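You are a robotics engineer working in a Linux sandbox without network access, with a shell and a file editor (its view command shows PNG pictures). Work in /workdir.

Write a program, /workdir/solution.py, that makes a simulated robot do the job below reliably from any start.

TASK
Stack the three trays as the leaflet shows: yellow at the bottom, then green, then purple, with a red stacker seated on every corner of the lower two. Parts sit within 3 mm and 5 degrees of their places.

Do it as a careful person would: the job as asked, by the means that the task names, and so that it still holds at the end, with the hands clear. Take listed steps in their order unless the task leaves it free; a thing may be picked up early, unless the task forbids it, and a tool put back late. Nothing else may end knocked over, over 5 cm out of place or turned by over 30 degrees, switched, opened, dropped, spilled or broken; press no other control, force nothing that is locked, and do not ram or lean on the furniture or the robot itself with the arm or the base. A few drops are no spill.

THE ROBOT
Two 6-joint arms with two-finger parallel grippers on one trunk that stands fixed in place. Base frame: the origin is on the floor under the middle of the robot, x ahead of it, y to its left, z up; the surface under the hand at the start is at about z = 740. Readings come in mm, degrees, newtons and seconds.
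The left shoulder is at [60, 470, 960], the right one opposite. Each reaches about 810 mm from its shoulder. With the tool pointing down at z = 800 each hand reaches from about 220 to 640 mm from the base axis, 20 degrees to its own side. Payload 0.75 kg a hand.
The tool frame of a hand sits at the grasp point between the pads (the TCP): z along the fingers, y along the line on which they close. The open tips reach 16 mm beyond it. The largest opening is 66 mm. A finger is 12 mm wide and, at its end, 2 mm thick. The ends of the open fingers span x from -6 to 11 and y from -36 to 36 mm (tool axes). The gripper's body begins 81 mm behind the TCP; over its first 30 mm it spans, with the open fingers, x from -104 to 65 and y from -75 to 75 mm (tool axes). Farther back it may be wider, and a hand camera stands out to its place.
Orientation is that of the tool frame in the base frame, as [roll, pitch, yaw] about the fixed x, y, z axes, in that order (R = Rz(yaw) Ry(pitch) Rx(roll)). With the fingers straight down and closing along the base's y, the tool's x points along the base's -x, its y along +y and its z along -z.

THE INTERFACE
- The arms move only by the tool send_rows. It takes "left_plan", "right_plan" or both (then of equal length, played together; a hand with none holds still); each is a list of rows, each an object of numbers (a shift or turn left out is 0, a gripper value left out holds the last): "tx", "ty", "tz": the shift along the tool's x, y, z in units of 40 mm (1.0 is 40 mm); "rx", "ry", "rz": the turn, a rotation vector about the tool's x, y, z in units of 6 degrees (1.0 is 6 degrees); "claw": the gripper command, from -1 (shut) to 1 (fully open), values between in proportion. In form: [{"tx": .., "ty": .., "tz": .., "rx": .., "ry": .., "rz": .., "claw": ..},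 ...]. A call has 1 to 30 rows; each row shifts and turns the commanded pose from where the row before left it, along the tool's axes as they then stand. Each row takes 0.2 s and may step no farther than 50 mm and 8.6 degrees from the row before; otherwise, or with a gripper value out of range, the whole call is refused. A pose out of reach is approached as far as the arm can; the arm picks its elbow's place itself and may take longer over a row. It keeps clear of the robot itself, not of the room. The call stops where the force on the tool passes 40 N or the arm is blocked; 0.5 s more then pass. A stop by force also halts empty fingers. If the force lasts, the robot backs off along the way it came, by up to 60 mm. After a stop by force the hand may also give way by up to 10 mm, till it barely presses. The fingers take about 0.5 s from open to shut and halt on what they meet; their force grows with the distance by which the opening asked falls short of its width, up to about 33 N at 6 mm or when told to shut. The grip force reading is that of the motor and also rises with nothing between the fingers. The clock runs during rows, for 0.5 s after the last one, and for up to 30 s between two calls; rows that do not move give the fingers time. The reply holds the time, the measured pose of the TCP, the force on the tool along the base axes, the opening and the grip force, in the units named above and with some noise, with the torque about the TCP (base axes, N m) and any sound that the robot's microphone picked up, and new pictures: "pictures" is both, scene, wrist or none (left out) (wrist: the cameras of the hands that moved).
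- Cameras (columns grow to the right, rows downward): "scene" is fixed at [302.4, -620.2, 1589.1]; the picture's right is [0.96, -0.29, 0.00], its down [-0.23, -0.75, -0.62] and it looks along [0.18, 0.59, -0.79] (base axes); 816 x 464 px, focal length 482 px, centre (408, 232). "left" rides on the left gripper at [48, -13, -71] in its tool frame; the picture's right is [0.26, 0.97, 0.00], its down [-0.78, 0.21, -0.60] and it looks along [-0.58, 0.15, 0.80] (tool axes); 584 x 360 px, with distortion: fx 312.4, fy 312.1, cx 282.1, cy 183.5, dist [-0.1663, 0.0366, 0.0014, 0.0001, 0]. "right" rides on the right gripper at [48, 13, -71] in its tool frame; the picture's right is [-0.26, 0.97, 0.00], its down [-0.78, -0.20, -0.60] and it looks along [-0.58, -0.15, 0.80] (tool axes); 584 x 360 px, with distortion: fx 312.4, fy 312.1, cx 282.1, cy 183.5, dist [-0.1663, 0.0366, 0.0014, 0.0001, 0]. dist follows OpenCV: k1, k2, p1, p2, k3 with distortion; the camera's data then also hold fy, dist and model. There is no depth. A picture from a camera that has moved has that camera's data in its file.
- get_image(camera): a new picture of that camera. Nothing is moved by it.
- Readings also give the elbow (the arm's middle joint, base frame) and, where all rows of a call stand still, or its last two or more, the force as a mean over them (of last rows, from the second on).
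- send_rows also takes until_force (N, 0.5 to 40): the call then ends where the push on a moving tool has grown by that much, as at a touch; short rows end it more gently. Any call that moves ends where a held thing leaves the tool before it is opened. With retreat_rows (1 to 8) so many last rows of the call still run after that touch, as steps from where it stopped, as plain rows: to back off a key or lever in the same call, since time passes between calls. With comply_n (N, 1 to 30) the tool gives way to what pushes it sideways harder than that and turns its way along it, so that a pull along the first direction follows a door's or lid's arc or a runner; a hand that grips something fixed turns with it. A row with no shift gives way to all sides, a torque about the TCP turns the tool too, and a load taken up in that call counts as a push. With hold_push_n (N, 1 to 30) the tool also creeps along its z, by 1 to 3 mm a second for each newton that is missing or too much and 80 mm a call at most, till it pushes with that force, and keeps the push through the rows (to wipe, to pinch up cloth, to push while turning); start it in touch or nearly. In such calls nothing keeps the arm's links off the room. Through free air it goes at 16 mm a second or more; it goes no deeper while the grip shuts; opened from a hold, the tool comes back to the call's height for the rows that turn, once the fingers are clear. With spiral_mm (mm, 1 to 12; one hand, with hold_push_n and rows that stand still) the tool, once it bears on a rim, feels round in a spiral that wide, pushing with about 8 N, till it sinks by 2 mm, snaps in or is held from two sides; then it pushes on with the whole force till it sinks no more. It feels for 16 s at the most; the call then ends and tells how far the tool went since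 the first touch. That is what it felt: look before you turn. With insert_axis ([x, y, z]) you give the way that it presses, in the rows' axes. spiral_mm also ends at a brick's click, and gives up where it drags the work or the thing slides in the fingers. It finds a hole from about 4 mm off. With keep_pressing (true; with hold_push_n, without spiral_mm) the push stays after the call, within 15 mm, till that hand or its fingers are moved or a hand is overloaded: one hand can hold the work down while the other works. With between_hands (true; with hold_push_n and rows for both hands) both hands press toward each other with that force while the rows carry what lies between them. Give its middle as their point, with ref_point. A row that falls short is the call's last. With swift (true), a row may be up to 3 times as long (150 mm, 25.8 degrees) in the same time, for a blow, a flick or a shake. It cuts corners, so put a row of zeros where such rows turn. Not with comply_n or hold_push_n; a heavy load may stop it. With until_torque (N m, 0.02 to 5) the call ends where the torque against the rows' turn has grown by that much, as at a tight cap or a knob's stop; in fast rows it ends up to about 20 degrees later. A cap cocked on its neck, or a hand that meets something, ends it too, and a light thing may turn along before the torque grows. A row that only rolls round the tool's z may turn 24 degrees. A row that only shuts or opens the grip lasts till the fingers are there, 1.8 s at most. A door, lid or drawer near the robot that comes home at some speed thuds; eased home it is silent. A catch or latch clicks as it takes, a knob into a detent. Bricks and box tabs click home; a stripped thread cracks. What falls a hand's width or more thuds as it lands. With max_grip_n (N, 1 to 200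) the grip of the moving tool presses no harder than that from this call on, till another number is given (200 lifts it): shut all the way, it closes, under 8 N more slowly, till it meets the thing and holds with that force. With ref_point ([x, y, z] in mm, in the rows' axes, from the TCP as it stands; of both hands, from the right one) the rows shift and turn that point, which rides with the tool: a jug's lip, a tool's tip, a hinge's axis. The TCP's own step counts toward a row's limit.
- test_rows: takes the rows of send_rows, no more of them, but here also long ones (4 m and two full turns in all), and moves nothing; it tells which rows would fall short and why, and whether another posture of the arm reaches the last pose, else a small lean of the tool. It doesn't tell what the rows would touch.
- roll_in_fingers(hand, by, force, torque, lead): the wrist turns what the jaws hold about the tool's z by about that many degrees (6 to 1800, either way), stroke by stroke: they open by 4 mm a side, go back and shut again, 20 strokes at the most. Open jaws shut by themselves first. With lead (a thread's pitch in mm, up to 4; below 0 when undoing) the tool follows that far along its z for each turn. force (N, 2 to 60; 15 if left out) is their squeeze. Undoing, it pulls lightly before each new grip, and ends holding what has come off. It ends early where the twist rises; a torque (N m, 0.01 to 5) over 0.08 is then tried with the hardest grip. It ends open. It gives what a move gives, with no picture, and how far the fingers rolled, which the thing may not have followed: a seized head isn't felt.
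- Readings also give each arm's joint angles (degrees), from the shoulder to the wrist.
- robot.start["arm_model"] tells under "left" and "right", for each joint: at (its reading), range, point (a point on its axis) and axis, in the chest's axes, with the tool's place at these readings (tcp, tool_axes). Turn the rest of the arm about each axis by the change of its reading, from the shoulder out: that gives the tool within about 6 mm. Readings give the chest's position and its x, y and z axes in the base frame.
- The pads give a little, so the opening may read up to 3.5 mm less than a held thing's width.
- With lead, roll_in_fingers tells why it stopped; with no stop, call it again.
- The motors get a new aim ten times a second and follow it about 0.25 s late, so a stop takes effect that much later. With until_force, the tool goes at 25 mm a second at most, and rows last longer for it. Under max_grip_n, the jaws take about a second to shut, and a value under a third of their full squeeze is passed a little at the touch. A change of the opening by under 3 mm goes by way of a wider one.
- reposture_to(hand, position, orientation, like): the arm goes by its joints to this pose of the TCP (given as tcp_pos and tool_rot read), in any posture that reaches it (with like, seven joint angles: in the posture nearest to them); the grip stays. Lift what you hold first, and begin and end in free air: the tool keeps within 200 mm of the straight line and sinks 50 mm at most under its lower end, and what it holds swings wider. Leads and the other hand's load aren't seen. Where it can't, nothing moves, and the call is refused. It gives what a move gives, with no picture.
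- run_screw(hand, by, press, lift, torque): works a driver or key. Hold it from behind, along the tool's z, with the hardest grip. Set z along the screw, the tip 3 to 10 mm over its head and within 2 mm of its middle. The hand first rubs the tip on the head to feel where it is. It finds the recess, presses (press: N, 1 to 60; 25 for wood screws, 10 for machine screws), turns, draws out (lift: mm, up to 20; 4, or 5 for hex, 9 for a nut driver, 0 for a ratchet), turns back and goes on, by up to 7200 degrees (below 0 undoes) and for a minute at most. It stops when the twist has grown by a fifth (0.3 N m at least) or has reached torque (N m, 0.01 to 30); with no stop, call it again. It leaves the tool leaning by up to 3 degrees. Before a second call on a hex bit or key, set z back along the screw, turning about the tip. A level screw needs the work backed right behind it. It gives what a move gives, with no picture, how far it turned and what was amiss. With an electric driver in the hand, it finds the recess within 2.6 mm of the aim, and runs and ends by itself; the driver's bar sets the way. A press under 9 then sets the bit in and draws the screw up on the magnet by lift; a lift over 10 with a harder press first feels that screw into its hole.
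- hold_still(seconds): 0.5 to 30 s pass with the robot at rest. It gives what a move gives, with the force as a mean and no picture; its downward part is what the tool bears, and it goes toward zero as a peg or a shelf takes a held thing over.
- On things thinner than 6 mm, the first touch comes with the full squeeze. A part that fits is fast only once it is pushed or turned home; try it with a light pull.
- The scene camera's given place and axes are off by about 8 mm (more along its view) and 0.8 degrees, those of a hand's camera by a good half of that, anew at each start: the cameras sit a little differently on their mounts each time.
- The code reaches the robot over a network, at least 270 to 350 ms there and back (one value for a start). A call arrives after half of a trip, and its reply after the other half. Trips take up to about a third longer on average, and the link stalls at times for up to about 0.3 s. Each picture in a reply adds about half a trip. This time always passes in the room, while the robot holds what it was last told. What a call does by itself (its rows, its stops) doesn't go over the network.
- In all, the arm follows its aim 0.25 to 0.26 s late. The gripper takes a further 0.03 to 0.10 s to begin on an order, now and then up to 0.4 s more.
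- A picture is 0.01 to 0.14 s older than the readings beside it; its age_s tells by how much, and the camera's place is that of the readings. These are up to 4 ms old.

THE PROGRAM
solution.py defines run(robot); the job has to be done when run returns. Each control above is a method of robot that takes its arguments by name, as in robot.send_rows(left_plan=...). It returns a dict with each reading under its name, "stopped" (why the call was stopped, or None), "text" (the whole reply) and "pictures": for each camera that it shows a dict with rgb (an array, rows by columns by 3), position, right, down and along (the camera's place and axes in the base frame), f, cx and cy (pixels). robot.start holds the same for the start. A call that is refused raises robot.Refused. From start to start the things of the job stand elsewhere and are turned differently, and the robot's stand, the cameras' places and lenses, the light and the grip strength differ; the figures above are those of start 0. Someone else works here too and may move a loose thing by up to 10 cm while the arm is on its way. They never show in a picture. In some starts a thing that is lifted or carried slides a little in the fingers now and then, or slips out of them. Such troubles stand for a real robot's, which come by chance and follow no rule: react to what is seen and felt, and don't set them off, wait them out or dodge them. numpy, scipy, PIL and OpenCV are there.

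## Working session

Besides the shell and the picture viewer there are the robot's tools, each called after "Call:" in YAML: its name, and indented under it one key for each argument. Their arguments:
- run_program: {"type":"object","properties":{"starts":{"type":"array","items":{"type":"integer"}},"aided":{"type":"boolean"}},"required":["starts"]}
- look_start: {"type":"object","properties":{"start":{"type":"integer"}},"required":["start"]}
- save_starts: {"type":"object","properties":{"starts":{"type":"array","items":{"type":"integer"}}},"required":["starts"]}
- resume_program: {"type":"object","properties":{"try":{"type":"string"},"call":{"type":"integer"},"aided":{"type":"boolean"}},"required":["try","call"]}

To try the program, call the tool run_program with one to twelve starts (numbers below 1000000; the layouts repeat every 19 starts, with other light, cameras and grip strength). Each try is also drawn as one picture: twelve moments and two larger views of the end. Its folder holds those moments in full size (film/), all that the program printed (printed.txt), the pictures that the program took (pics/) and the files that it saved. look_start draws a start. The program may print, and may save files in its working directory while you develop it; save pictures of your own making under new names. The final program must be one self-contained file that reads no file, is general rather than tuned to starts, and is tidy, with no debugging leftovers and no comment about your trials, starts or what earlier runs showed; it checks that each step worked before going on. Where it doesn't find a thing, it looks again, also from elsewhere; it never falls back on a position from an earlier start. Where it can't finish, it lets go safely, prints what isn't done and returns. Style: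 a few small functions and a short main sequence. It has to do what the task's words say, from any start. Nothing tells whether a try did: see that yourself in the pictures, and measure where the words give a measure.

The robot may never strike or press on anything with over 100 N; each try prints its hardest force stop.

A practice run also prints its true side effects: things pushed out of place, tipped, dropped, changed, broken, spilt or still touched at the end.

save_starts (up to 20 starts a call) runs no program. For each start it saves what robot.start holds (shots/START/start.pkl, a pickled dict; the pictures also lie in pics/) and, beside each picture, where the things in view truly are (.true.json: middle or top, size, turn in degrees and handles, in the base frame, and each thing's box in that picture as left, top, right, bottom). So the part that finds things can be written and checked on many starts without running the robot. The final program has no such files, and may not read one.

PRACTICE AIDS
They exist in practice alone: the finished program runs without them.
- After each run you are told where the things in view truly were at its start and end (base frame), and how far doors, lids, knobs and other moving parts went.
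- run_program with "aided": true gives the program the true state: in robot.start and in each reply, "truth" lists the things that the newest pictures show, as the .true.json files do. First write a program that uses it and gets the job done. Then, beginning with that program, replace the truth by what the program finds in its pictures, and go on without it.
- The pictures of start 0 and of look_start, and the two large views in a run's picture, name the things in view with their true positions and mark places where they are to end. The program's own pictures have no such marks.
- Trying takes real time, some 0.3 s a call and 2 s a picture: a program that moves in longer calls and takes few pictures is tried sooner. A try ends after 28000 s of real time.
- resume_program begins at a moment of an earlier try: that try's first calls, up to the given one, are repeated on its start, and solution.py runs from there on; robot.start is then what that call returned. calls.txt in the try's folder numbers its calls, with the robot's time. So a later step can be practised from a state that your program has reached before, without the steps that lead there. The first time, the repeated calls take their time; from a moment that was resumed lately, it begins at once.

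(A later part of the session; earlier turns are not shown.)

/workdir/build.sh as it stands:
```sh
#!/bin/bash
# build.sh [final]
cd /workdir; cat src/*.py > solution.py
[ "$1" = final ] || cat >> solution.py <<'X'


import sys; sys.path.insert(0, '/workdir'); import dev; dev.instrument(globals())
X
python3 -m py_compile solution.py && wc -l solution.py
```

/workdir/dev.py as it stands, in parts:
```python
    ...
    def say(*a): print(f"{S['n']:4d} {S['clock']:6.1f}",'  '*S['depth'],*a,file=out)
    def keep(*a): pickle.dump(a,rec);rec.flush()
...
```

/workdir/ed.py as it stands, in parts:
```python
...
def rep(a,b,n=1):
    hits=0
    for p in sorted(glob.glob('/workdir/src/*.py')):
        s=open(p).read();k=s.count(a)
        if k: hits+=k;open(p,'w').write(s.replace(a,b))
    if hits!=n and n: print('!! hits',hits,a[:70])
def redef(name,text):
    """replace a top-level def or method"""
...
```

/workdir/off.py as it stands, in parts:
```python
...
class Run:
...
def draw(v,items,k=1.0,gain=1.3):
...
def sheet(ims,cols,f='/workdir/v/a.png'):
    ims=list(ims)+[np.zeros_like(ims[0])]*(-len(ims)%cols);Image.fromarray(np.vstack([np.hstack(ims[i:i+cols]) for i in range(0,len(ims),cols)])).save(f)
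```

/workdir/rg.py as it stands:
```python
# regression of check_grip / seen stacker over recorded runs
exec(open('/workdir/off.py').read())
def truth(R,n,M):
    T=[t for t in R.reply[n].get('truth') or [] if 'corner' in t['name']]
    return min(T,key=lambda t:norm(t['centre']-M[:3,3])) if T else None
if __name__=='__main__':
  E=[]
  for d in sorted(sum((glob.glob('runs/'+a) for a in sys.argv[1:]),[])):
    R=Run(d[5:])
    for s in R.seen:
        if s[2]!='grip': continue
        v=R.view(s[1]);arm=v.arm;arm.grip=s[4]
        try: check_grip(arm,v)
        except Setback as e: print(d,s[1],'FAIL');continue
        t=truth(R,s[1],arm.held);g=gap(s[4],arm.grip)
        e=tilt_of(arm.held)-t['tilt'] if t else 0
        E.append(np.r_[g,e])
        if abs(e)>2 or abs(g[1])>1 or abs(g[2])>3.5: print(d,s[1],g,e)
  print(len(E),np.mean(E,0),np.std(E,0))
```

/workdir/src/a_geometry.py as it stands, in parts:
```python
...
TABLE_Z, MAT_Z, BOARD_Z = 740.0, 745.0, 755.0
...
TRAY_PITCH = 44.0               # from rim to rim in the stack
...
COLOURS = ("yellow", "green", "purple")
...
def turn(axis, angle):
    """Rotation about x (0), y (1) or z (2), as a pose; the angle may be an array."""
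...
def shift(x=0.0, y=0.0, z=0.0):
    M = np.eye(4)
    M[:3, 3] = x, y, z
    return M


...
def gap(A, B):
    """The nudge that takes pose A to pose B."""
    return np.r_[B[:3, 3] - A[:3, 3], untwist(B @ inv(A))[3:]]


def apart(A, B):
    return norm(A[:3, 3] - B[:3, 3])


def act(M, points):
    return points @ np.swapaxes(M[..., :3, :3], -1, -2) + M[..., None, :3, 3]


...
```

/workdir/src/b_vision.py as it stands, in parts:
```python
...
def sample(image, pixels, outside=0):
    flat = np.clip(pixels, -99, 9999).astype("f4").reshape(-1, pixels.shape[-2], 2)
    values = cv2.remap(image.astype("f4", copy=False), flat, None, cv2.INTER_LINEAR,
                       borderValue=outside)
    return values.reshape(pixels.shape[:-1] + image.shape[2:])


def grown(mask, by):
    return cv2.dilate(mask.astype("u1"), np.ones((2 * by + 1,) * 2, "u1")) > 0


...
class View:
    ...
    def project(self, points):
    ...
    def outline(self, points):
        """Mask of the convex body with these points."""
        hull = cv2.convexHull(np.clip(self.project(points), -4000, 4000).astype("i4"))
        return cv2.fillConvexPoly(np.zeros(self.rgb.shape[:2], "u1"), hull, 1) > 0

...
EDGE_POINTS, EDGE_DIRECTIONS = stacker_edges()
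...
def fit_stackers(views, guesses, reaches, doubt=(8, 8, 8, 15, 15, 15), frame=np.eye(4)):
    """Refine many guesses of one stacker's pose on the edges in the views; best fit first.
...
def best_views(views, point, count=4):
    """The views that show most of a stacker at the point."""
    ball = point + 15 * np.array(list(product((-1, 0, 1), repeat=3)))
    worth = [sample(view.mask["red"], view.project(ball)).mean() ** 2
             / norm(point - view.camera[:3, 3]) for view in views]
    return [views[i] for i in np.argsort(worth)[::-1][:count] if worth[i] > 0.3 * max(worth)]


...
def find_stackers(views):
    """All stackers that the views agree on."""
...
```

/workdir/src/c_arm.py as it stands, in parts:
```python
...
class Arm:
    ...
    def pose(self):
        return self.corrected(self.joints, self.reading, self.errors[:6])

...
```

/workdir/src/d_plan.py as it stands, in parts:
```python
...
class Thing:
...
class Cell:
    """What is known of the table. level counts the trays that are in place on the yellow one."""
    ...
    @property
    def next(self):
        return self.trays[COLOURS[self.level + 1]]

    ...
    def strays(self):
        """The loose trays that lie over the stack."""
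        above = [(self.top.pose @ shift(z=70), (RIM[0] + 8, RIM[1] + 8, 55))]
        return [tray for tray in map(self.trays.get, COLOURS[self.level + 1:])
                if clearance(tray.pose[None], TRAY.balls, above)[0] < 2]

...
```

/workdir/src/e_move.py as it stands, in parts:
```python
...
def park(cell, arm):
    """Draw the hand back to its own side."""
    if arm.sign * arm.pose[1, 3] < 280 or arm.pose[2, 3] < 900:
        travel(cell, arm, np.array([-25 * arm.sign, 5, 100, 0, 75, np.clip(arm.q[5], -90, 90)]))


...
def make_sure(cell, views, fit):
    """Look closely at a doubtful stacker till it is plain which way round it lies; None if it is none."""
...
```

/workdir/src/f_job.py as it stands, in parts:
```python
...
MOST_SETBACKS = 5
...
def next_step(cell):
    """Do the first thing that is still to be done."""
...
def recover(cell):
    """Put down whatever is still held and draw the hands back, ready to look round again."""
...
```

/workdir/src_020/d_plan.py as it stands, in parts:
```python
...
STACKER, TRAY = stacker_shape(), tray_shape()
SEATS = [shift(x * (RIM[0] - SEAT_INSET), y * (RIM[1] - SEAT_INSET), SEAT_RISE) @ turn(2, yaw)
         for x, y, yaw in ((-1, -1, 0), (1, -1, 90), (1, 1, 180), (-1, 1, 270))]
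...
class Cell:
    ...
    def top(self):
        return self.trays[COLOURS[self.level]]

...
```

```bash
cd /workdir && cat src/e_move.py src/f_job.py; cat src/dev.py 2>/dev/null || cat dev.py
```

```text
# ---------------------------------------------------------------- getting about

def levelled(arm, path):
    """The path with the wrist turned so that a carried tray leans no more than at its ends."""
    wrists = forward(arm.shoulder, path) @ shift(z=-HAND)
    ups = (wrists @ arm.grip)[:, :3, 2]
    rightings = np.degrees(np.cross(ups, np.linspace(ups[0], ups[-1], len(path))))
    wrists = np.array([nudged(wrist, np.r_[0, 0, 0, by]) for wrist, by in zip(wrists, rightings)])
    return arm.joints_for(wrists @ shift(z=HAND), path)


def travel(cell, arm, goal, **options):
    """Go to the joint angles in the lowest arch that keeps the hand and its load clear."""
    shares = np.linspace(0, 1, 31)[:, None]
    arch = np.minimum(4 * np.minimum(shares, 1 - shares), 1)
    boxes = cell.fixtures() + cell.things(but=arm.load) + hand_boxes(cell.other(arm))
    paths = []
    for rise, wait in product((0, 3, 6, 10, 15, 22, 30), (0, 0.2)):
        progress = np.clip((shares - wait) / (1 - 2 * wait), 0, 1)
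        path = arm.q + progress * (goal - arm.q) + rise * arch * [0, -1, 0.3, 0, 0, 0]
        path = levelled(arm, levelled(arm, path)) if arm.has_tray else path
        tools = forward(arm.shoulder, path)
        room = clearance(tools, hand_balls(arm.width), boxes)
        if arm.load:
            room = np.minimum(room, clearance(tools @ arm.grip, arm.load.shape.balls, boxes))
        wanted = np.interp(shares[:, 0], (0, 0.25, 0.75, 1), np.minimum((room[0] - 2, 30, 30, room[-1] - 2), 30))
        paths.append((min((room - wanted).min(), 0), path))
    pace = (28, 5) if arm.has_tray else (45, 8)
    arm.glide(max(paths, key=lambda item: item[0])[1], *pace, **options)


def park(cell, arm):
    """Draw the hand back to its own side."""
    if arm.sign * arm.pose[1, 3] < 280 or arm.pose[2, 3] < 900:
        travel(cell, arm, np.array([-25 * arm.sign, 5, 100, 0, 75, np.clip(arm.q[5], -90, 90)]))


def go_to(cell, arm, tool, like, **options):
    """Take the tool to a pose by any way, after getting the other hand out of it."""
    other = cell.other(arm)
    if other.sign * (other.pose[1, 3] - tool[1, 3]) < 380:
        park(cell, other)
    travel(cell, arm, arm.joints_for(tool[None], like)[0], **options)


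# ---------------------------------------------------------------- looking round

GAZES = np.array([turn(2, bearing) @ turn(1, slant) @ turn(2, roll) @ DOWN @ turn(0, -10)
                  for slant in (4, 17, 30, 43) for bearing in range(0, 360, 30) for roll in range(0, 360, 20)])
VANTAGES = [(0, 0, 1), (-1, -1, 2), (-1, 1, 2)]
TRAY_LEANS = [np.eye(4)] + [turn(axis, angle) for axis in (0, 1) for angle in (-28, -14, 14, 28)]
CALIBRATION_LOOKS = [(310, (0, 60, -100)), (240, (35, 75, -55)), (320, (-35, 45, -15)),
                     (240, (-30, 85, 25)), (320, (35, 40, 65)), (260, (0, 70, 105))]
SURVEY_SPOTS = [(400, 10), (620, -10), (620, -160), (480, -160), (340, -160), (340, -310), (480, -310),
                (620, -310), (620, -460), (480, -460), (340, -460),
                (420, 130), (600, 150), (590, 280), (380, 280), (380, 420), (590, 420)]


def look(cell, target, distance=330, arm=None, wrist=None, outward=(0, 0, 1)):
    """A view of the target from about the outward direction, or with the wrist's joints as given."""
    arm = arm or (cell.left if target[1] > 30 else cell.right)
    tools = shift(*target) @ GAZES @ turn(0, 10) @ shift(z=-distance) @ turn(0, -10) @ inv(arm.mount)
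    q = inverse(arm.shoulder, tools)[0]
    room = clearance(tools, hand_balls(WIDE_OPEN), cell.fixtures() + cell.things())
    cost = np.where(room > 25, strain(arm, q), np.inf)
    if wrist:
        cost += norm(np.nan_to_num(q[:, 3:] - wrist * arm.mirror[3:]), axis=1) / 10
    else:
        cost += 8 * norm(GAZES[:, :3, :3] @ turn(0, 10)[:3, 2] + unit(np.array(outward)), axis=1)
        cost += norm(np.nan_to_num(q - arm.q), axis=1) / 60
    if np.isinf(cost.min()):
        raise Unreachable("found no place to look from")
    go_to(cell, arm, tools[cost.argmin()], q[cost.argmin()], opening=WIDE_OPEN)
    return arm.view()


def spot_tray(views, colour, leans=TRAY_LEANS[:1]):
    """The best fit of a tray in the views that show most of its colour, or None."""
    heights = BOARD_Z + 15 + TRAY_PITCH * np.arange(COLOURS.index(colour) + 1)
    views = sorted(views, key=lambda view: -view.mask[colour].sum())[:3]
    fits = [find_tray(view, colour, heights, leans) for view in views]
    return max(filter(None, fits), key=lambda fit: fit.sides + fit.support, default=None)


def search_tray(cell, views, colour):
    """The pose of a tray, or None; where the views do not show all of it, look at it from more sides."""
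    fit = spot_tray(views, colour)
    plan = sum(plan_map(view, colour, BOARD_Z + 30) for view in views)
    patch = best_rectangle(np.clip(plan, -0.2, 1), TRAY_SIZE, BOARD_Z + 30, step=15)[0]
    for outward in VANTAGES:
        if patch is None or (fit and fit.sides == 4):
            break
        with suppress(Unreachable):
            views.append(look(cell, patch[:3, 3], 350, outward=outward))
            fit = spot_tray(views[-1:], colour, TRAY_LEANS) or fit
    return fit and fit.pose


def calibrate_arms(cell):
    """Look at the yellow tray in many postures to learn how the readings err; find the mat too."""
    park(cell, cell.right)
    fits = (spot_tray([look(cell, (*spot, BOARD_Z), 370, cell.left if spot[1] > -30 else None)], "yellow")
            for spot in [WORK_MIDDLE] + SURVEY_SPOTS)
    first = next(filter(None, fits), None)
    if first is None:
        raise Setback("the yellow tray is nowhere to be seen")
    target, views = (*first.pose[:2, 3], BOARD_Z), []
    for arm in cell.arms:
        views += [look(cell, target, distance, arm, wrist) for distance, wrist in CALIBRATION_LOOKS]
    sightings = [(view, "yellow", fit) for view in views for fit in [spot_tray([view], "yellow")] if fit]
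    agreeing = [view.arm for (view, _, _), misfit in zip(sightings, sightings and calibrate(cell.arms, sightings))
                if misfit < 5]
    if min(agreeing.count(arm) for arm in cell.arms) < 5:
        raise Setback("the views of the yellow tray do not agree")
    for view in views:
        view.camera = view.camera_with(view.arm.errors)
    cell.mat = find_mat(views)
    if cell.mat is None:
        raise Setback("the mat is nowhere to be seen")


def sits(views, seat):
    """Whether the views show a stacker down on this seat; outlines against one beneath it do not count."""
    views, corners = [copy(view) for view in views], act(seat, EDGE_POINTS)
    for view in views if seat[2, 3] > BOARD_Z + TRAY_PITCH else ():
        beneath = grown(view.outline(corners - [0, 0, TRAY_PITCH]), 3) & grown(~view.outline(corners), 1)
        view.blind = view.blind | grown(~grown(~(beneath & view.mask["red"]), 1), 4)
    fit = fit_stackers(views, [seat], (6, 4, 3, 2), (2, 2, 0.4, 0.4, 0.4, 2))[0]
    off = gap(fit.pose, seat)
    return fit.support > 0.55 and norm(off[:2]) < 4 and abs(off[2]) < 3 and norm(off[3:]) < 5


def rests_on(tray, place):
    """Whether a tray is down between the fences."""
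    return abs(act(inv(place) @ facing(tray, place), RIM_CORNERS) - RIM_CORNERS).max() < 4


def make_sure(cell, views, fit):
    """Look closely at a doubtful stacker till it is plain which way round it lies; None if it is none."""
    for outward in VANTAGES[::-1]:
        if fit.lead > 10 and fit.support > 0.55:
            break
        point = fit.pose[:3, 3]
        with suppress(Unreachable):
            views.append(look(cell, point, 220, outward=outward))
            fit = locate_stacker(best_views(views, point, 5), point)
    return fit if fit.lead > 4 and fit.support > 0.5 else None


def survey_trays(cell, views):
    """Update the poses of the loose trays and of the stack's top one, unless that is covered."""
    for colour in COLOURS[cell.level:][::-1]:
        if colour == COLOURS[cell.level] and colour in cell.trays and cell.strays():
            return
        pose = search_tray(cell, views, colour)
        if pose is None:
            raise Setback(f"the {colour} tray is nowhere to be seen")
        tray = cell.trays.setdefault(colour, Thing(f"{colour} tray", TRAY, pose))
        tray.pose = facing(pose, tray.pose)


def survey_stackers(cell, views):
    """Sort the stackers in view into seated and loose ones, leaving out those under a tray."""
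    cell.seated, cell.loose = cell.seated if cell.strays() else set(), []
    for fit in find_stackers(views):
        corner = min(range(4), key=lambda i: apart(fit.pose, cell.top.pose @ SEATS[i]))
        seat = cell.top.pose @ SEATS[corner]
        if apart(fit.pose, seat) < 15 and (corner in cell.seated or sits(best_views(views, seat[:3, 3]), seat)):
            cell.seated.add(corner)
        elif apart(fit.pose, shift(z=-TRAY_PITCH) @ seat) > 25 and (abs(fit.pose[1, 3]) < 560 or fit.lead > 10):
            fit = make_sure(cell, views, fit)
            if fit:
                cell.loose.append(Thing("stacker", STACKER, fit.pose))


def survey(cell):
    """Look over the whole table, each time from another side."""
    outward = np.add(VANTAGES[cell.surveys % len(VANTAGES)], (0, 0, 2))
    cell.surveys += 1
    if cell.mat is None:
        calibrate_arms(cell)
    views = [look(cell, (*spot, BOARD_Z), outward=outward) for spot in SURVEY_SPOTS]
    survey_trays(cell, views)
    survey_stackers(cell, views)
    cell.known = True


# ---------------------------------------------------------------- handling things

MOST_SETBACKS = 5
LYING_DOUBT = (8, 8, 0.7, 0.4, 0.4, 8)      # of the pose of a thing that can only have slid


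def seen_pose(view, thing, guess, doubt, sides=2):
    """The pose of a thing that should be near the guess; a setback if the view does not show it there."""
    if thing.shape is TRAY:
        fit = fit_tray(view, guess, (min(doubt[0], 8) + 4, 5, 4), doubt)
        found = fit.sides >= sides and (fit.support > 0.6 or not sides)
    else:
        guesses = [nudged(guess, [0, 0, 0, 0, 0, yaw]) for yaw in (0, -15, 15)]
        fit = fit_stackers([view], guesses, (8, 6, 4, 3, 2, 1.5), doubt)[0]
        found = fit.support > 0.5
    if not found:
        raise Setback(f"the {thing.name} is not where it should be")
    return fit.pose


def check_grip(arm, view):
    """Measure how a stacker sits in the fingers: as before, slid between the pads, or askew."""
    fits = []
    for axis, angles, doubt, handicap in ((1, [0], (4, 2, 4, 0.4, 0.4, 0.4), 0),
                                          (1, range(-30, 31, 10), (8, 2, 8, 0.4, 10, 0.4), 8),
                                          (2, range(-30, 31, 15), (8, 8, 8, 10, 10, 10), 25)):
        guesses = [arm.pose @ nudged(arm.grip, np.eye(6)[3 + axis] * angle) for angle in angles]
        fit = fit_stackers([view], guesses, (7, 5, 3, 2, 1.5, 1.2), doubt, arm.pose)[0]
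        fits.append(fit._replace(score=fit.score - handicap))
    fit = max(fits, key=lambda fit: fit.score)
    if fit.support < 0.5:
        raise Setback("the stacker does not show in the fingers")
    arm.grip = inv(arm.pose) @ fit.pose


def pick(cell, move):
    """Look at the thing from close by, grip it, lift it and see that it is held."""
    arm, thing, shape = move.arm, move.thing, move.thing.shape
    tool = thing.pose @ move.grasp
    go_to(cell, arm, tool @ shift(z=-BACK_OFF), posture(arm, tool), opening=WIDE_OPEN)
    pose = seen_pose(arm.view(), thing, thing.pose, LYING_DOUBT)
    thing.pose, moved = pose, norm(gap(thing.pose, pose)) > 9
    if moved:
        raise Moved(f"the {thing.name} has shifted")
    tool = pose @ move.grasp
    arm.line(tool @ shift(z=-25), opening=shape.opening)
    arm.settle(tool @ shift(z=-25), ROUGH)
    arm.line(tool, 10)
    arm.settle(tool, ROUGH, 2)
    if shape is TRAY:
        arm.sink(tool[2, 3] - 3, presses=(0.2, 0.5))
    arm.fingers(0)
    gripped = arm.width
    if not shape.widths[0] < gripped < shape.widths[1]:
        let_go(arm, shape.opening)
        raise Setback(f"the fingers did not get the {thing.name}")
    arm.load, arm.grip = thing, inv(move.grasp)
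    arm.line(shift(z=LIFT) @ arm.held)
    if shape is STACKER:
        check_grip(arm, arm.view())
    elif abs(arm.width - gripped) > 0.6:
        raise Setback(f"the {thing.name} is not held fast")


def let_go(arm, opening):
    """Open the fingers and draw them back the way they point."""
    if arm.load:
        arm.load.pose = arm.held
    arm.load, arm.grip = None, np.eye(4)
    arm.fingers(opening)
    arm.line(arm.pose @ shift(z=-BACK_OFF))


def carry(cell, move, rise, peering=False):
    """Bring the load to so high above its place."""
    arm = move.arm
    go_to(cell, arm, hovering(move.place @ inv(arm.grip), rise, peering), posture(arm, move.place @ move.grasp))


def set_down(cell, move):
    arm, place = move.arm, move.place
    carry(cell, move, 35)
    if not arm.has_tray:
        with suppress(Setback):
            check_grip(arm, arm.view())
    arm.line(shift(z=10) @ place)
    arm.settle(shift(z=8) @ place, 1.5 * ROUGH, 3)
    arm.sink(place[2, 3] - 0.5, presses=(0.2, 0.4))
    let_go(arm, arm.load.shape.opening)


def insert(arm, place, tolerance):
    """Let the load down into its place, feeling round if it catches; False if it does not go in."""
    arm.line_up(shift(z=MOUTH) @ place, tolerance)
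    arm.sink(place[2, 3] + 1, presses=[0.1])
    for radius in (1.5, 2.5):
        if arm.held[2, 3] > place[2, 3] + 6:
            arm.stir(place, radius)
    if arm.held[2, 3] > place[2, 3] + 3:
        arm.sink(place[2, 3] + 1, presses=[0.4])
    return arm.held[2, 3] < place[2, 3] + 5 and norm(gap(arm.held, place)[:2]) < 4


def peer_at_rim(cell, move):
    """Hold the stacker above its seat and measure in one picture how it is held and where the rim is."""
    for rise in (LIFT, 2 * LIFT):
        carry(cell, move, rise, peering=True)
        view = move.arm.view()
        check_grip(move.arm, view)
        with suppress(Setback):
            return seen_pose(view, cell.top, cell.top.pose, LYING_DOUBT)
    raise Setback(f"the {cell.top.name} is not where it should be")


def seat_stacker(cell, move, corner):
    """Line the held stacker's slot up with the rim, slip it on and check that it sits."""
    arm, tray = move.arm, cell.top
    for _ in range(4):
        rim = peer_at_rim(cell, move)
        arm.line(arm.above(shift(z=MOUTH) @ rim @ SEATS[corner], 5))
        view = arm.view()
        check_grip(arm, view)
        seat = seen_pose(view, tray, rim, (0.5, 0.5, 0.2, 0.1, 0.1, 0.15), sides=0) @ SEATS[corner]
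        if insert(arm, seat, FINE):
            break
        arm.line(shift(z=25) @ arm.held, 8)
    else:
        raise Setback("the stacker does not go onto the rim")
    let_go(arm, STACKER.opening)
    view = arm.view()
    if not sits([view], seen_pose(view, tray, rim, (3, 3, 0.7, 0.4, 0.4, 2), sides=0) @ SEATS[corner]):
        raise Setback("the stacker does not sit on its corner")
    cell.loose.remove(move.thing)
    cell.seated.add(corner)


def watch_stack(cell, watcher):
    """Turn a hand's camera on the stack, check its four stackers and give the next tray's place."""
    view = look(cell, cell.top.pose[:3, 3] + [0, 0, 28], 340, watcher, outward=(-0.15, watcher.sign, 1.1))
    below = seen_pose(view, cell.top, cell.top.pose, (8, 8, 4, 2, 2, 4), sides=3)
    if not all(sits([view], below @ seat) for seat in SEATS):
        raise Setback("not all four stackers sit on their corners")
    return flat(below) @ shift(z=TRAY_PITCH)


def watch_grip(arm, watcher):
    """Measure with the other hand's camera how a tray hangs in the fingers."""
    arm.grip = inv(arm.pose) @ seen_pose(watcher.view(), arm.load, arm.held, (8, 8, 8, 5, 5, 5), sides=3)


def seat_tray(cell, move):
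    """Lower the held tray between the stackers' fences while the other hand's camera watches."""
    arm, tray, watcher = move.arm, move.thing, cell.other(move.arm)
    place = facing(watch_stack(cell, watcher), move.place)
    above = hovering(place @ move.grasp, 40)
    travel(cell, arm, arm.joints_for(above[None], posture(arm, move.place @ move.grasp))[0])
    for _ in range(3):
        watch_grip(arm, watcher)
        arm.line(arm.above(shift(z=MOUTH) @ place, 8), 10)
        watch_grip(arm, watcher)
        if insert(arm, place, FLAT):
            break
        arm.line(shift(z=25) @ arm.held, 8)
    else:
        raise Setback(f"the {tray.name} does not go between the fences")
    let_go(arm, TRAY.opening)
    if not rests_on(seen_pose(watcher.view(), tray, place, (8, 8, 8, 4, 4, 4), sides=3), place):
        raise Setback(f"the {tray.name} does not sit on its stackers")
    cell.build_up()


# ---------------------------------------------------------------- the job

def move_tray(cell, tray, goals, onto_stack=False):
    """Take a tray one move nearer to one of the goals."""
    goals = np.concatenate([goals, goals @ turn(2, 180)])
    move = plan_move(cell, [tray], goals, tray_rests(cell, tray))
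    if move.final and onto_stack:
        watch_stack(cell, cell.other(move.arm))
        pick(cell, move)
        seat_tray(cell, move)
    else:
        pick(cell, move)
        set_down(cell, move)
        view = look(cell, move.place[:3, 3], 300, move.arm)
        tray.pose = seen_pose(view, tray, move.place, (10, 10, 4, 2, 2, 5))


def add_stacker(cell):
    """Take a stacker, first any that is in the way, one move nearer to the farthest empty corner."""
    if not cell.loose:
        raise Setback("a stacker is missing")
    corner = max(set(range(4)) - cell.seated, key=lambda i: (cell.top.pose @ SEATS[i])[:2, 3] @ [1, -0.2])
    seat = cell.top.pose @ SEATS[corner]
    move = plan_move(cell, cell.hindrances() or cell.loose, seat[None], stacker_rests(cell))
    pick(cell, move)
    if move.final:
        seat_stacker(cell, move, corner)
    else:
        set_down(cell, move)


def clear_stacker(cell, stacker):
    """Take a spare stacker out of a tray."""
    rests = free_places(cell, stacker, stacker_rests(cell))
    move = plan_move(cell, [stacker], rests, rests)
    pick(cell, move)
    set_down(cell, move)


def clear_tray(cell, tray):
    """Take a tray that lies askew over the stack back to where it was found, unless it is in place."""
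    complete = len(cell.seated) == 4 and len(cell.loose) <= 4 * (1 - cell.level)
    if complete and tray is cell.next and rests_on(tray.pose, flat(cell.top.pose) @ shift(z=TRAY_PITCH)):
        cell.build_up()
    else:
        move_tray(cell, tray, free_places(cell, tray, tray_rests(cell, tray)))
        cell.known = False


def next_step(cell):
    """Do the first thing that is still to be done."""
    if not cell.known:
        survey(cell)
    elif cell.strays():
        clear_tray(cell, cell.strays()[0])
    elif cell.level == 0 and not well_sited(cell):
        move_tray(cell, cell.top, stack_site(cell)[None])
    elif len(cell.seated) < 4:
        add_stacker(cell)
    elif cell.hindrances():
        clear_stacker(cell, cell.hindrances()[0])
    else:
        move_tray(cell, cell.next, (flat(cell.top.pose) @ shift(z=TRAY_PITCH))[None], onto_stack=True)


def put_aside(cell, arm):
    """Set the load down where it was taken from, or at a free place if it lay askew there."""
    thing = arm.load
    rests = free_places(cell, thing, tray_rests(cell, thing) if arm.has_tray else stacker_rests(cell))
    places = np.concatenate([[thing.pose], rests])
    costs = tool_costs(arm, places @ inv(arm.grip), thing.shape.opening, cell.fixtures() + cell.things(thing))[0]
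    costs += [norm(gap(thing.pose, place)) / 50 for place in places]
    costs[0] = min(costs[0], 50) + 50 * (thing in cell.hindrances() + cell.strays())
    arm.line(shift(z=25) @ arm.held, 10)
    set_down(cell, Move(arm, thing, inv(arm.grip), places[costs.argmin()], False))


def recover(cell):
    """Put down whatever is still held and draw the hands back, ready to look round again."""
    cell.known = False
    for arm in cell.arms:
        with suppress(Setback):
            arm.send([{"tz": 0}])
            arm.anchor()
    for arm in cell.arms:
        with suppress(Setback):
            if arm.load and arm.load.shape.widths[0] < arm.width:
                put_aside(cell, arm)
        with suppress(Setback):
            if arm.load or arm.pose[2, 3] < BOARD_Z + 3 * TRAY_PITCH:
                let_go(arm, arm.load.shape.opening if arm.load else arm.width)


def run(robot):
    cv2.setNumThreads(1)
    cell, setbacks = Cell(robot), 0
    while cell.level < 2 and setbacks < MOST_SETBACKS:
        try:
            next_step(cell)
        except Setback as setback:
            print(setback)
            setbacks += 1
            if not isinstance(setback, Moved):
                recover(cell)
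    for arm in cell.arms:
        park(cell, arm)
"""development only: tracing of the program's functions"""
import pickle,time,traceback,os,json
import numpy as np
def instrument(G):
    np.set_printoptions(precision=1,suppress=True,linewidth=200)
    S=dict(n=0,clock=0,depth=0,truth=None);out=open('trace.txt','w',buffering=1);rec=open('rec.pkl','wb')
    def say(*a): print(f"{S['n']:4d} {S['clock']:6.1f}",'  '*S['depth'],*a,file=out)
    def keep(*a): pickle.dump(a,rec);rec.flush()
    def P(M): return 'None' if M is None else f"{M[:3,3]} y{G['yaw_of'](M):.1f} t{G['tilt_of'](M):.1f}"
    def tr(M,tray):
        if M is None or not S['truth']: return ''
        c=(M@G['shift'](z=-10*tray))[:3,3];T=[t for t in S['truth'] if (t['size'][0]==240)==tray and 'board' not in t['name'] and 'mat' not in t['name']]
        if not T: return ''
        t=min(T,key=lambda t:np.linalg.norm(t['centre']-c));return f" | err {c-t['centre']} y{t['yaw']} t{t['tilt']}"
    G['say']=say
    class Robot:
        def __init__(s,r): s.r=r;s.start=r.start;s.Refused=r.Refused
        def __getattr__(s,k):
            def f(**kw):
                try: r=getattr(s.r,k)(**kw)
                except s.Refused as e: S['n']+=1;say('REFUSED',k,e);raise
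                S['n']+=1;S['clock']=r.get('clock',S['clock'])
                if r.get('pictures'): S['truth']=r.get('truth')
                if r.get('stopped'): say('STOPPED',r['stopped'])
                for l in r['text'].split('\n'):
                    if any(w in l for w in('sound','heard','thud','reach')): say('TEXT',l)
                keep('reply',S['n'],k,{a:b for a,b in r.items() if a not in('pictures','text')})
                return r
            return f
    def wrap(owner,name,before=None,after=None):
        f=owner[name] if isinstance(owner,dict) else getattr(owner,name)
        def g(*a,**k):
            if before: before(*a,**k)
            S['depth']+=bool(before)
            try: r=f(*a,**k)
            finally: S['depth']-=bool(before)
            if after: after(r,*a,**k)
            return r
        owner.__setitem__(name,g) if isinstance(owner,dict) else setattr(owner,name,g)
    gap=G['gap'];inv=np.linalg.inv
    def v(r,s,arm,p): s.n=S['n'];keep('view',s.n,dict(side=arm.side,camera=s.camera,lens=s.lens,joints=s.joints,reading=s.reading,mount=arm.mount,errors=arm.errors,width=arm.width))
    wrap(G['View'],'__init__',after=v)
    A=G['Arm']
    wrap(A,'follow',after=lambda r,s,path,**k:keep('follow',S['n'],s.side,np.array(path)[-2:],len(path),s.aim-s.joints,s.q))
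    wrap(A,'step',after=lambda r,s,goal,tol:say('step',gap(goal,s.held),'lead',s.aim-s.joints))
    wrap(A,'line',after=lambda r,s,goal,*a,**k:say('line',gap(goal,s.held),'lead',s.aim-s.joints))
    wrap(A,'stir',after=lambda r,s,m,a:say('STIR',gap(m,s.held),a))
    wrap(A,'sink',after=lambda r,s,z,**k:say('sink',gap(S['place'],s.held) if len(k['presses'])==1 else f'{s.held[2,3]-z:.1f}','lead',s.aim-s.joints))
    wrap(G,'insert',lambda a,p,*x:S.update(place=p))
    wrap(G,'sits',after=lambda r,vs,seat:(say('sits',r,gap(seat,S['fit'].pose),S['q']),keep('seen',S['n'],vs[0].n,'seat',seat,None,S['fit'].pose)))
    wrap(A,'fingers',after=lambda r,s,o:say('fingers',o,s.width))
    wrap(G,'travel',after=lambda r,c,arm,goal,**k:say('travel',arm.side,np.round(goal).astype(int),gap(G['forward'](arm.shoulder,goal),arm.pose)))
    wrap(G,'calibrate',after=lambda r,arms,s:say('calibrate',r,*[a.errors for a in arms]))
    wrap(G,'find_stackers',after=lambda r,vs:(keep('find',S['n'],[x.n for x in vs]),[say('found',P(f.pose),f'sup {f.support:.2f} lead {f.lead:.0f}') for f in r]))
    wrap(G,'fit_tray',after=lambda r,*a,**k:S.update(q=f'sides {r.sides} sup {r.support:.2f}'))
    wrap(G,'fit_stackers',after=lambda r,*a,**k:S.update(fit=r[0],q=f'sup {r[0].support:.2f} sc {r[0].score:.0f}',all=S.get('all',[])[-3:]+[f'{r[0].support:.2f}/{r[0].score:.0f}']))
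    seen=G['seen_pose'];grip=G['check_grip']
    def sp(view,thing,guess,doubt,**k):
        r=None
        try: r=seen(view,thing,guess,doubt,**k);return r
        finally: keep('seen',S['n'],view.n,thing.name,guess,doubt,r);say('seen',thing.name,P(r),'' if r is None else gap(guess,r),S['q'],tr(r,'tray' in thing.name))
    def cg(arm,view):
        g=arm.grip;r=None;S['all']=[]
        try: grip(arm,view);r=arm.held
        finally: keep('seen',S['n'],view.n,'grip',arm.pose@g,g,r);say('grip',P(r),gap(g,arm.grip),S['all'],tr(r,False))
    G['seen_pose']=sp;G['check_grip']=cg
    wrap(G,'survey',lambda c:say('SURVEY'),lambda r,c:[say('mat',P(c.mat),c.seated)]+[say(' ',t.name,P(t.pose)) for t in[*c.trays.values(),*c.loose]])
    wrap(G,'pick',lambda c,m:say('PICK',m.arm.side,m.thing.name,P(m.thing.pose),'tool',P(m.thing.pose@m.grasp),'to',P(m.place),m.final))
    for n in('seat_stacker','seat_tray','set_down','recover','clear_tray','clear_stacker'):
        if n in G: wrap(G,n,lambda *a,n=n:say(n.upper()),lambda *a,n=n:say(n,'ok'))
    def si(s,*a): Exception.__init__(s,*a);('look from' in a[0]) or say('SETBACK',*a)
    G['Setback'].__init__=si
    run=G['run']
    def main(robot):
        try: run(Robot(robot))
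        except Exception as e: say(traceback.format_exc());print('EXC',repr(e))
        say('END');print('t',S['clock'],'calls',S['n'])
    G['run']=main
def records(d):
    f=open(d+'/rec.pkl','rb');R=[]
    while True:
        try: R.append(pickle.load(f))
        except Exception: return R
```

```bash
cd /workdir && cat t11.py && cat sb.sh tr.sh ed.py show.py
```

```text
# features of the seat check over recorded runs
exec(open('/workdir/rg.py').read().split("if __name__")[0])
def sil(v,P): return np.any([v.outline(act(P,np.array(list(product(*b.T))))) for b in STACKER_BLOCKS],0)
rows=[]
for d in sorted(sum((glob.glob('runs/'+a) for a in sys.argv[1:]),[])):
    R=Run(d[5:])
    for s in R.seen:
        if s[2]!='seat': continue
        v=R.view(s[1]);seat=s[3];t=truth(R,s[1],seat)
        k=v.lens[0]/apart(seat,v.camera);S=sil(v,seat);U=S|sil(v,shift(z=-44)@seat) if seat[2,3]>800 else S
        din=cv2.distanceTransform(S.astype('u1'),cv2.DIST_L2,3)/k;dout=cv2.distanceTransform((~S).astype('u1'),cv2.DIST_L2,3)/k
        food=v.outline(act(seat,np.array([(-9,-9,-12.5),(60,-9,-12.5),(60,60,-12.5),(-9,60,-12.5)])))
        du=cv2.distanceTransform((~(S|(U&~food))).astype('u1'),cv2.DIST_L2,3)/k
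        a=(din>2.5)&~v.blind;b=(du>3)&(dout<8)&~v.blind
        rows.append((t['tilt'] if t and norm(t['centre']-seat[:3,3])<22 else -1,d[6:],s[1],int(seat[2,3]>800),round(k,1),round(1-v.mask['red'][a].mean(),2) if a.any() else -1,round(v.mask['red'][b].mean(),2) if b.any() else -1,bool(sits([v],seat))))
ok=[r for r in rows if 0<=r[0]<4];print(len(ok),sum(r[-1] for r in ok),np.percentile([r[5:7] for r in ok],[50,90,97],axis=0))
for r in rows:
    if not 0<=r[0]<4 or r[5]>.1 or r[6]>.05: print(*r)
#!/bin/bash
# sb.sh run [before] [after]: context of each setback
grep -B${2:-5} -A${3:-1} "SETBACK" /workdir/runs/$1/trace.txt | sed 's/  */ /g;s/\[ /[/g;s/ \]/]/g;s/ lead \[.*//' | cut -c1-190
#!/bin/bash
# tr.sh run from to [grep -v pattern]
awk -v a=$2 -v b=$3 '$1+0>=a && $1+0<=b' /workdir/runs/$1/trace.txt | grep -Ev "${4:-zzzz}" | sed 's/  */ /g;s/\[ /[/g;s/ \]/]/g' | cut -d' ' -f2,4- | cut -c1-200
import glob
def rep(a,b,n=1):
    hits=0
    for p in sorted(glob.glob('/workdir/src/*.py')):
        s=open(p).read();k=s.count(a)
        if k: hits+=k;open(p,'w').write(s.replace(a,b))
    if hits!=n and n: print('!! hits',hits,a[:70])
def redef(name,text):
    """replace a top-level def or method"""
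    import re
    for p in sorted(glob.glob('/workdir/src/*.py')):
        L=open(p).read().split('\n')
        for i,l in enumerate(L):
            m=re.match(r'( *)def '+name+r'\(',l)
            if m:
                j=i+1
                while j<len(L) and (not L[j].strip() or len(L[j])-len(L[j].lstrip())>len(m[1])): j+=1
                while not L[j-1].strip(): j-=1
                if not text:
                    while j<len(L) and not L[j].strip(): j+=1
                L[i:j]=text.strip('\n').split('\n') if text else [];open(p,'w').write('\n'.join(L));return
    print('!! no def',name)
# show.py scale cols run n n ... [run n ...]: pictures with the fitted poses
exec(open('/workdir/off.py').read())
ims=[]
for a in sys.argv[3:]:
    if '_' in a: R=Run(a);continue
    n=int(a);ims.append(draw(R.view(n),[(s[2],s[5] if s[5] is not None else s[3]) for s in R.seen if s[1]==n],float(sys.argv[1])))
sheet(ims,int(sys.argv[2]))
```

```bash
cd /workdir && cat > e1.py <<'X'
from ed import *
redef('sits','''
def sits(view, seat):
    """Whether the view shows a stacker down on this seat; outlines against one beneath it do not count."""
    view, corners = copy(view), act(seat, EDGE_POINTS)
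    core = view.project(act(seat, 0.8 * STACKER.balls[:, :3]))
    filled = sample(view.mask["red"] | view.blind, core, 1).mean()
    if seat[2, 3] > BOARD_Z + TRAY_PITCH:
        beneath = grown(view.outline(corners - [0, 0, TRAY_PITCH]), 3) & grown(~view.outline(corners), 1)
        view.blind = view.blind | grown(~grown(~(beneath & view.mask["red"]), 1), 4)
    fit = fit_stackers([view], [seat], (6, 4, 3, 2), (2, 2, 0.4, 0.4, 0.4, 2))[0]
    off = gap(fit.pose, seat)
    return filled > 0.8 and fit.support > 0.4 and norm(off[:2]) < 4.5 and abs(off[2]) < 3 and norm(off[3:]) < 5
''')
redef('survey_stackers','''
def survey_stackers(cell, views):
    """Sort the stackers in view into seated and loose ones, leaving out those under a tray."""
    seats = [cell.top.pose @ seat for seat in SEATS]
    if not cell.strays():
        cell.seated = {corner for corner, seat in enumerate(seats)
                       if any(sits(view, seat) for view in best_views(views, seat[:3, 3], 3))}
    taken = [seats[corner] for corner in cell.seated] + [shift(z=-TRAY_PITCH) @ seat for seat in seats] * cell.level
    fits = [make_sure(cell, views, fit) for fit in find_stackers(views)
            if all(apart(fit.pose, seat) > 25 for seat in taken) and (abs(fit.pose[1, 3]) < 560 or fit.lead > 10)]
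    cell.loose = [Thing("stacker", STACKER, fit.pose) for fit in fits if fit]
''')
rep('sits([view], ','sits(view, ',2)
rep('def next(self)','def coming(self)')
rep('cell.next','cell.coming',2)
rep('MOST_SETBACKS = 5','MOST_SETBACKS = 10')
redef('run','''
def left_to_do(cell):
    return ([f"{4 - len(cell.seated)} stackers on the {COLOURS[cell.level]} tray"] * (len(cell.seated) < 4)
            + ["the green tray", "4 stackers on the green tray", "the purple tray"][2 * cell.level:])


def run(robot):
    cv2.setNumThreads(1)
    cell, setbacks = Cell(robot), 0
    while cell.level < 2 and setbacks < MOST_SETBACKS:
        try:
            next_step(cell)
        except Setback as setback:
            print("Setback:", setback)
            setbacks += 1
            if not isinstance(setback, Moved):
                recover(cell)
    for arm in cell.arms:
        with suppress(Setback):
            park(cell, arm)
    print("The trays are stacked." if cell.level == 2 else "Not in place: " + ", ".join(left_to_do(cell)))
''')
X
python3 e1.py; sed -i 's/sits(\[v\],seat)/sits(v,seat)/' t11.py
python3 - <<'X'
s=open('/workdir/dev.py').read()
s=s.replace("lambda r,vs,seat:(say('sits'","lambda r,vs,seat:(say('sits'").replace("keep('seen',S['n'],vs[0].n,'seat'","keep('seen',S['n'],vs.n,'seat'")
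open('/workdir/dev.py','w').write(s)
X
./build.sh; python3 t11.py '020*'; cat t4.py; cat off.py
```

```text
1443 solution.py
184 184 [[0.01 0.  ]
 [0.05 0.  ]
 [0.07 0.01]]
22 20_start1 249 0 2.3 0.0 0.03 False
22 20_start1 279 0 1.0 0.03 0.02 False
20 20_start16 399 1 1.2 0.06 0.39 True
0 20_start2 199 0 0.7 0.03 0.07 True
# symbolic planner test on the truth of all layouts
import pickle,time,sys,json,glob
exec(''.join(open(f).read() for f in sorted(glob.glob('src/*.py'))))
np.set_printoptions(precision=0,suppress=True,linewidth=200)
class R:
    class Refused(Exception):pass
    def reposture_to(s,**k): raise s.Refused()
rng=np.random.default_rng(int(sys.argv[1]) if len(sys.argv)>1 else 0)
for s in map(int,sys.argv[2:] or range(19)):
    r=R();r.start=pickle.load(open(f'shots/{s}/start.pkl','rb'));cell=Cell(r);T={}
    for f in glob.glob(f'shots/{s}/pics/*.true.json'):
        for t in json.load(open(f))['things']: T[(t['name'],tuple(t['centre']))]=t
    for t in T.values():
        P=shift(*t['centre'])@turn(2,t['yaw'])
        if 'mat' in t['name']: cell.mat=P;P[2,3]=MAT_Z
        if 'corner' in t['name']: cell.loose.append(Thing('stacker',STACKER,P@turn(0,t['tilt'])@turn(2,90*rng.integers(4)) if not t['tilt'] else shift(*t['centre'])@turn(2,rng.uniform(0,360))@turn(0,t['tilt'])@turn(2,90*rng.integers(4))))
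        for n,c in zip(('egg','pea','berry'),COLOURS):
            if n in t['name']: cell.trays[c]=Thing(c,TRAY,P@shift(z=10))
    out=[];t0=time.time();n=0
    def bring(things,goals,rests):
        global n
        w=''
        for i in range(6):
            m=plan_move(cell,things,goals,rests);n+=1
            G=m.thing.shape.grasps;k=min(range(len(G)),key=lambda k:norm(gap(G[k],m.grasp)))
            w+=m.arm.side[0]+f'{180-tilt_of(m.thing.pose@m.grasp):.0f}>{180-tilt_of(m.place@G[k]):.0f}'+'!'*bool(m.thing.shape.grasp_costs[k]>2)+'~'*bool(norm(gap(G[k],m.grasp))>1)
            m.thing.pose=m.place
            if m.final:
                c,q=tool_costs(m.arm,(m.place@G[k])[None],50,[])
                out.append(w+f'(c{180-tilt_of(m.place@G[k]@m.arm.mount):.0f},j{q[0,1]:.0f})');return m.thing
        raise Setback('loop '+w)
    try:
        S=stack_site(cell);Y=cell.trays['yellow']
        if apart(S,Y.pose)>15 or abs(gap(facing(Y.pose,S),S)[5])>8: bring([Y],np.array([S,S@turn(2,180)]),tray_rests(cell,Y))
        for lv in (0,1):
            for c in sorted(range(4),key=lambda c:-(cell.top.pose@SEATS[c])[0,3]):
                cell.loose.remove(bring(cell.loose,(cell.top.pose@SEATS[c])[None],stacker_rests(cell)));cell.seated.add(c)
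            S=cell.top.pose@shift(z=43);Y=cell.trays[COLOURS[lv+1]];out.append('T')
            bring([Y],np.array([S,S@turn(2,180)]),tray_rests(cell,Y));cell.level+=1;cell.seated=set()
    except Setback as e: out.append('FAIL '+str(e))
    print(s,n,f'{(time.time()-t0)/max(n,1):.1f}s',' '.join(out))
# offline helpers: exec(open('off.py').read())
import glob,sys,time,pickle,dev
from PIL import Image
exec(''.join(open(f).read() for f in sorted(glob.glob('/workdir/src/*.py'))))
np.set_printoptions(precision=2,suppress=True,linewidth=200)
class Run:
    def __init__(s,d):
        s.d=glob.glob(f'/workdir/runs/{d}')[0];s.R=dev.records(s.d);s.V={r[1]:r[2] for r in s.R if r[0]=='view'};s.seen=[r[1:] for r in s.R if r[0]=='seen'];s.reply={r[1]:r[3] for r in s.R if r[0]=='reply'}
    def view(s,n):
        m=s.V[n];a=Arm.__new__(Arm);a.__dict__.update({k:m[k] for k in('side','joints','reading','mount','errors','width')});a.shoulder=np.array([60,470 if a.side=='left' else -470,960.]);a.load=a.width<40 or None;a.grip=np.eye(4)
        L=m['lens'];v=View(a,dict(rgb=np.array(Image.open(sorted(glob.glob(s.d+'/pics/*.png'),key=lambda f:int(f.split('/')[-1].split('_')[0]))[3+sorted(s.V).index(n)]).convert('RGB')),f=L[0],fy=L[1],cx=L[2],cy=L[3],dist=L[4:]));v.n=n;return v
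def draw(v,items,k=1.0,gain=1.3):
    im=cv2.resize(np.clip(v.rgb*float(gain),0,255).astype('u1'),None,fx=k,fy=k,interpolation=cv2.INTER_CUBIC)
    def dot(u,c): cv2.circle(im,tuple(np.clip(np.rint((u+.5)*k-.5),-9999,9999).astype(int).tolist()),1,c,-1)
    for name,P in items:
        if P is None: continue
        if 'tray' in name:
            C=act(P,RIM_CORNERS)
            for i in range(4):
                for u in v.project(np.linspace(C[i-1],C[i],30)): dot(u,(0,0,255))
        else:
            sh,sd=edge_kinds(v,P[None])
            for u,a,b in zip(v.project(act(P,EDGE_POINTS)),sh[0],sd[0]):
                if a: dot(u,(0,255,255) if b else (255,255,0))
    cv2.putText(im,str(v.n),(4,14),0,.5,(255,255,255),2);cv2.putText(im,str(v.n),(4,14),0,.5,(0,0,0),1);return im
def sheet(ims,cols,f='/workdir/v/a.png'):
    ims=list(ims)+[np.zeros_like(ims[0])]*(-len(ims)%cols);Image.fromarray(np.vstack([np.hstack(ims[i:i+cols]) for i in range(0,len(ims),cols)])).save(f)
```

```bash
cd /workdir && cat > t12.py <<'X'
exec(open('/workdir/rg.py').read().split("if __name")[0])
F=fit_stackers
def fit_stackers(*a,**k):
    global last
    r=F(*a,**k);last=(r[0],a[0][0]);return r
rows=[];ims=[]
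for d in sorted(sum((glob.glob('runs/'+a) for a in sys.argv[1:]),[])):
    R=Run(d[5:])
    for s in R.seen:
        if s[2]!='seat': continue
        v=R.view(s[1]);seat=s[3];t=truth(R,s[1],seat);ok=sits(v,seat);f,w=last
        # rival: tipped inward about the outer corner / sides
        tips=[seat@shift(-11,-11,-17)@turn(2,a)@turn(1,b)@turn(2,-a)@shift(11,11,17+h) for a in (0,45,90) for b,h in ((20,6),(-20,4))]
        g=F([w],tips,(6,4,3,2),(3,3,3,6,6,4))[0]
        rows.append((t['tilt'] if t and norm(t['centre']-seat[:3,3])<22 else -1,d[6:],s[1],bool(ok),round(f.support,2),round(f.score),round(g.support,2),round(g.score),round(norm(gap(g.pose,seat)[3:5]))))
        if rows[-1][0]>4 or f.support<.5: ims.append(draw(v,[('s',f.pose)],1));print(rows[-1])
ok=[r for r in rows if 0<=r[0]<4]
print([r for r in ok if r[8]>8 and r[7]>r[5]])
sheet(ims[:6],3)
X
python3 t12.py '020*'
```

```text
(22, '20_start1', 249, False, np.float64(0.23), -50, np.float64(0.87), 29, 26)
(22, '20_start1', 279, False, np.float64(0.29), -27, np.float64(0.85), 9, 23)
(0, '20_start14', 210, True, np.float64(0.49), -9, np.float64(0.22), -1, 19)
(0, '20_start14', 498, True, np.float64(0.44), -11, np.float64(0.61), -13, 12)
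(20, '20_start16', 399, True, np.float64(0.53), -22, np.float64(0.84), 26, 20)
(0, '20_start5', 382, True, np.float64(0.42), -5, np.float64(0.62), -7, 17)
[(0, '20_start1', 451, True, np.float64(0.8), 5, np.float64(0.77), 9, 25), (0, '20_start1', 634, True, np.float64(0.76), 4, np.float64(0.77), 8, 9), (0, '20_start1', 644, True, np.float64(0.79), 0, np.float64(0.8), 6, 10), (0, '20_start14', 210, True, np.float64(0.49), -9, np.float64(0.22), -1, 19), (0, '20_start16', 397, True, np.float64(0.58), 4, np.float64(0.87), 15, 18), (0, '20_start16', 476, True, np.float64(0.77), 4, np.float64(0.73), 6, 17), (0, '20_start16', 486, True, np.float64(0.78), 3, np.float64(0.67), 4, 17), (0, '20_start8', 186, True, np.float64(0.79), 7, np.float64(0.69), 8, 28), (0, '20_start8', 414, True, np.float64(0.6), -8, np.float64(0.66), 21, 9), (0, '20_start8', 433, True, np.float64(0.51), -12, np.float64(0.55), -1, 11)]
```

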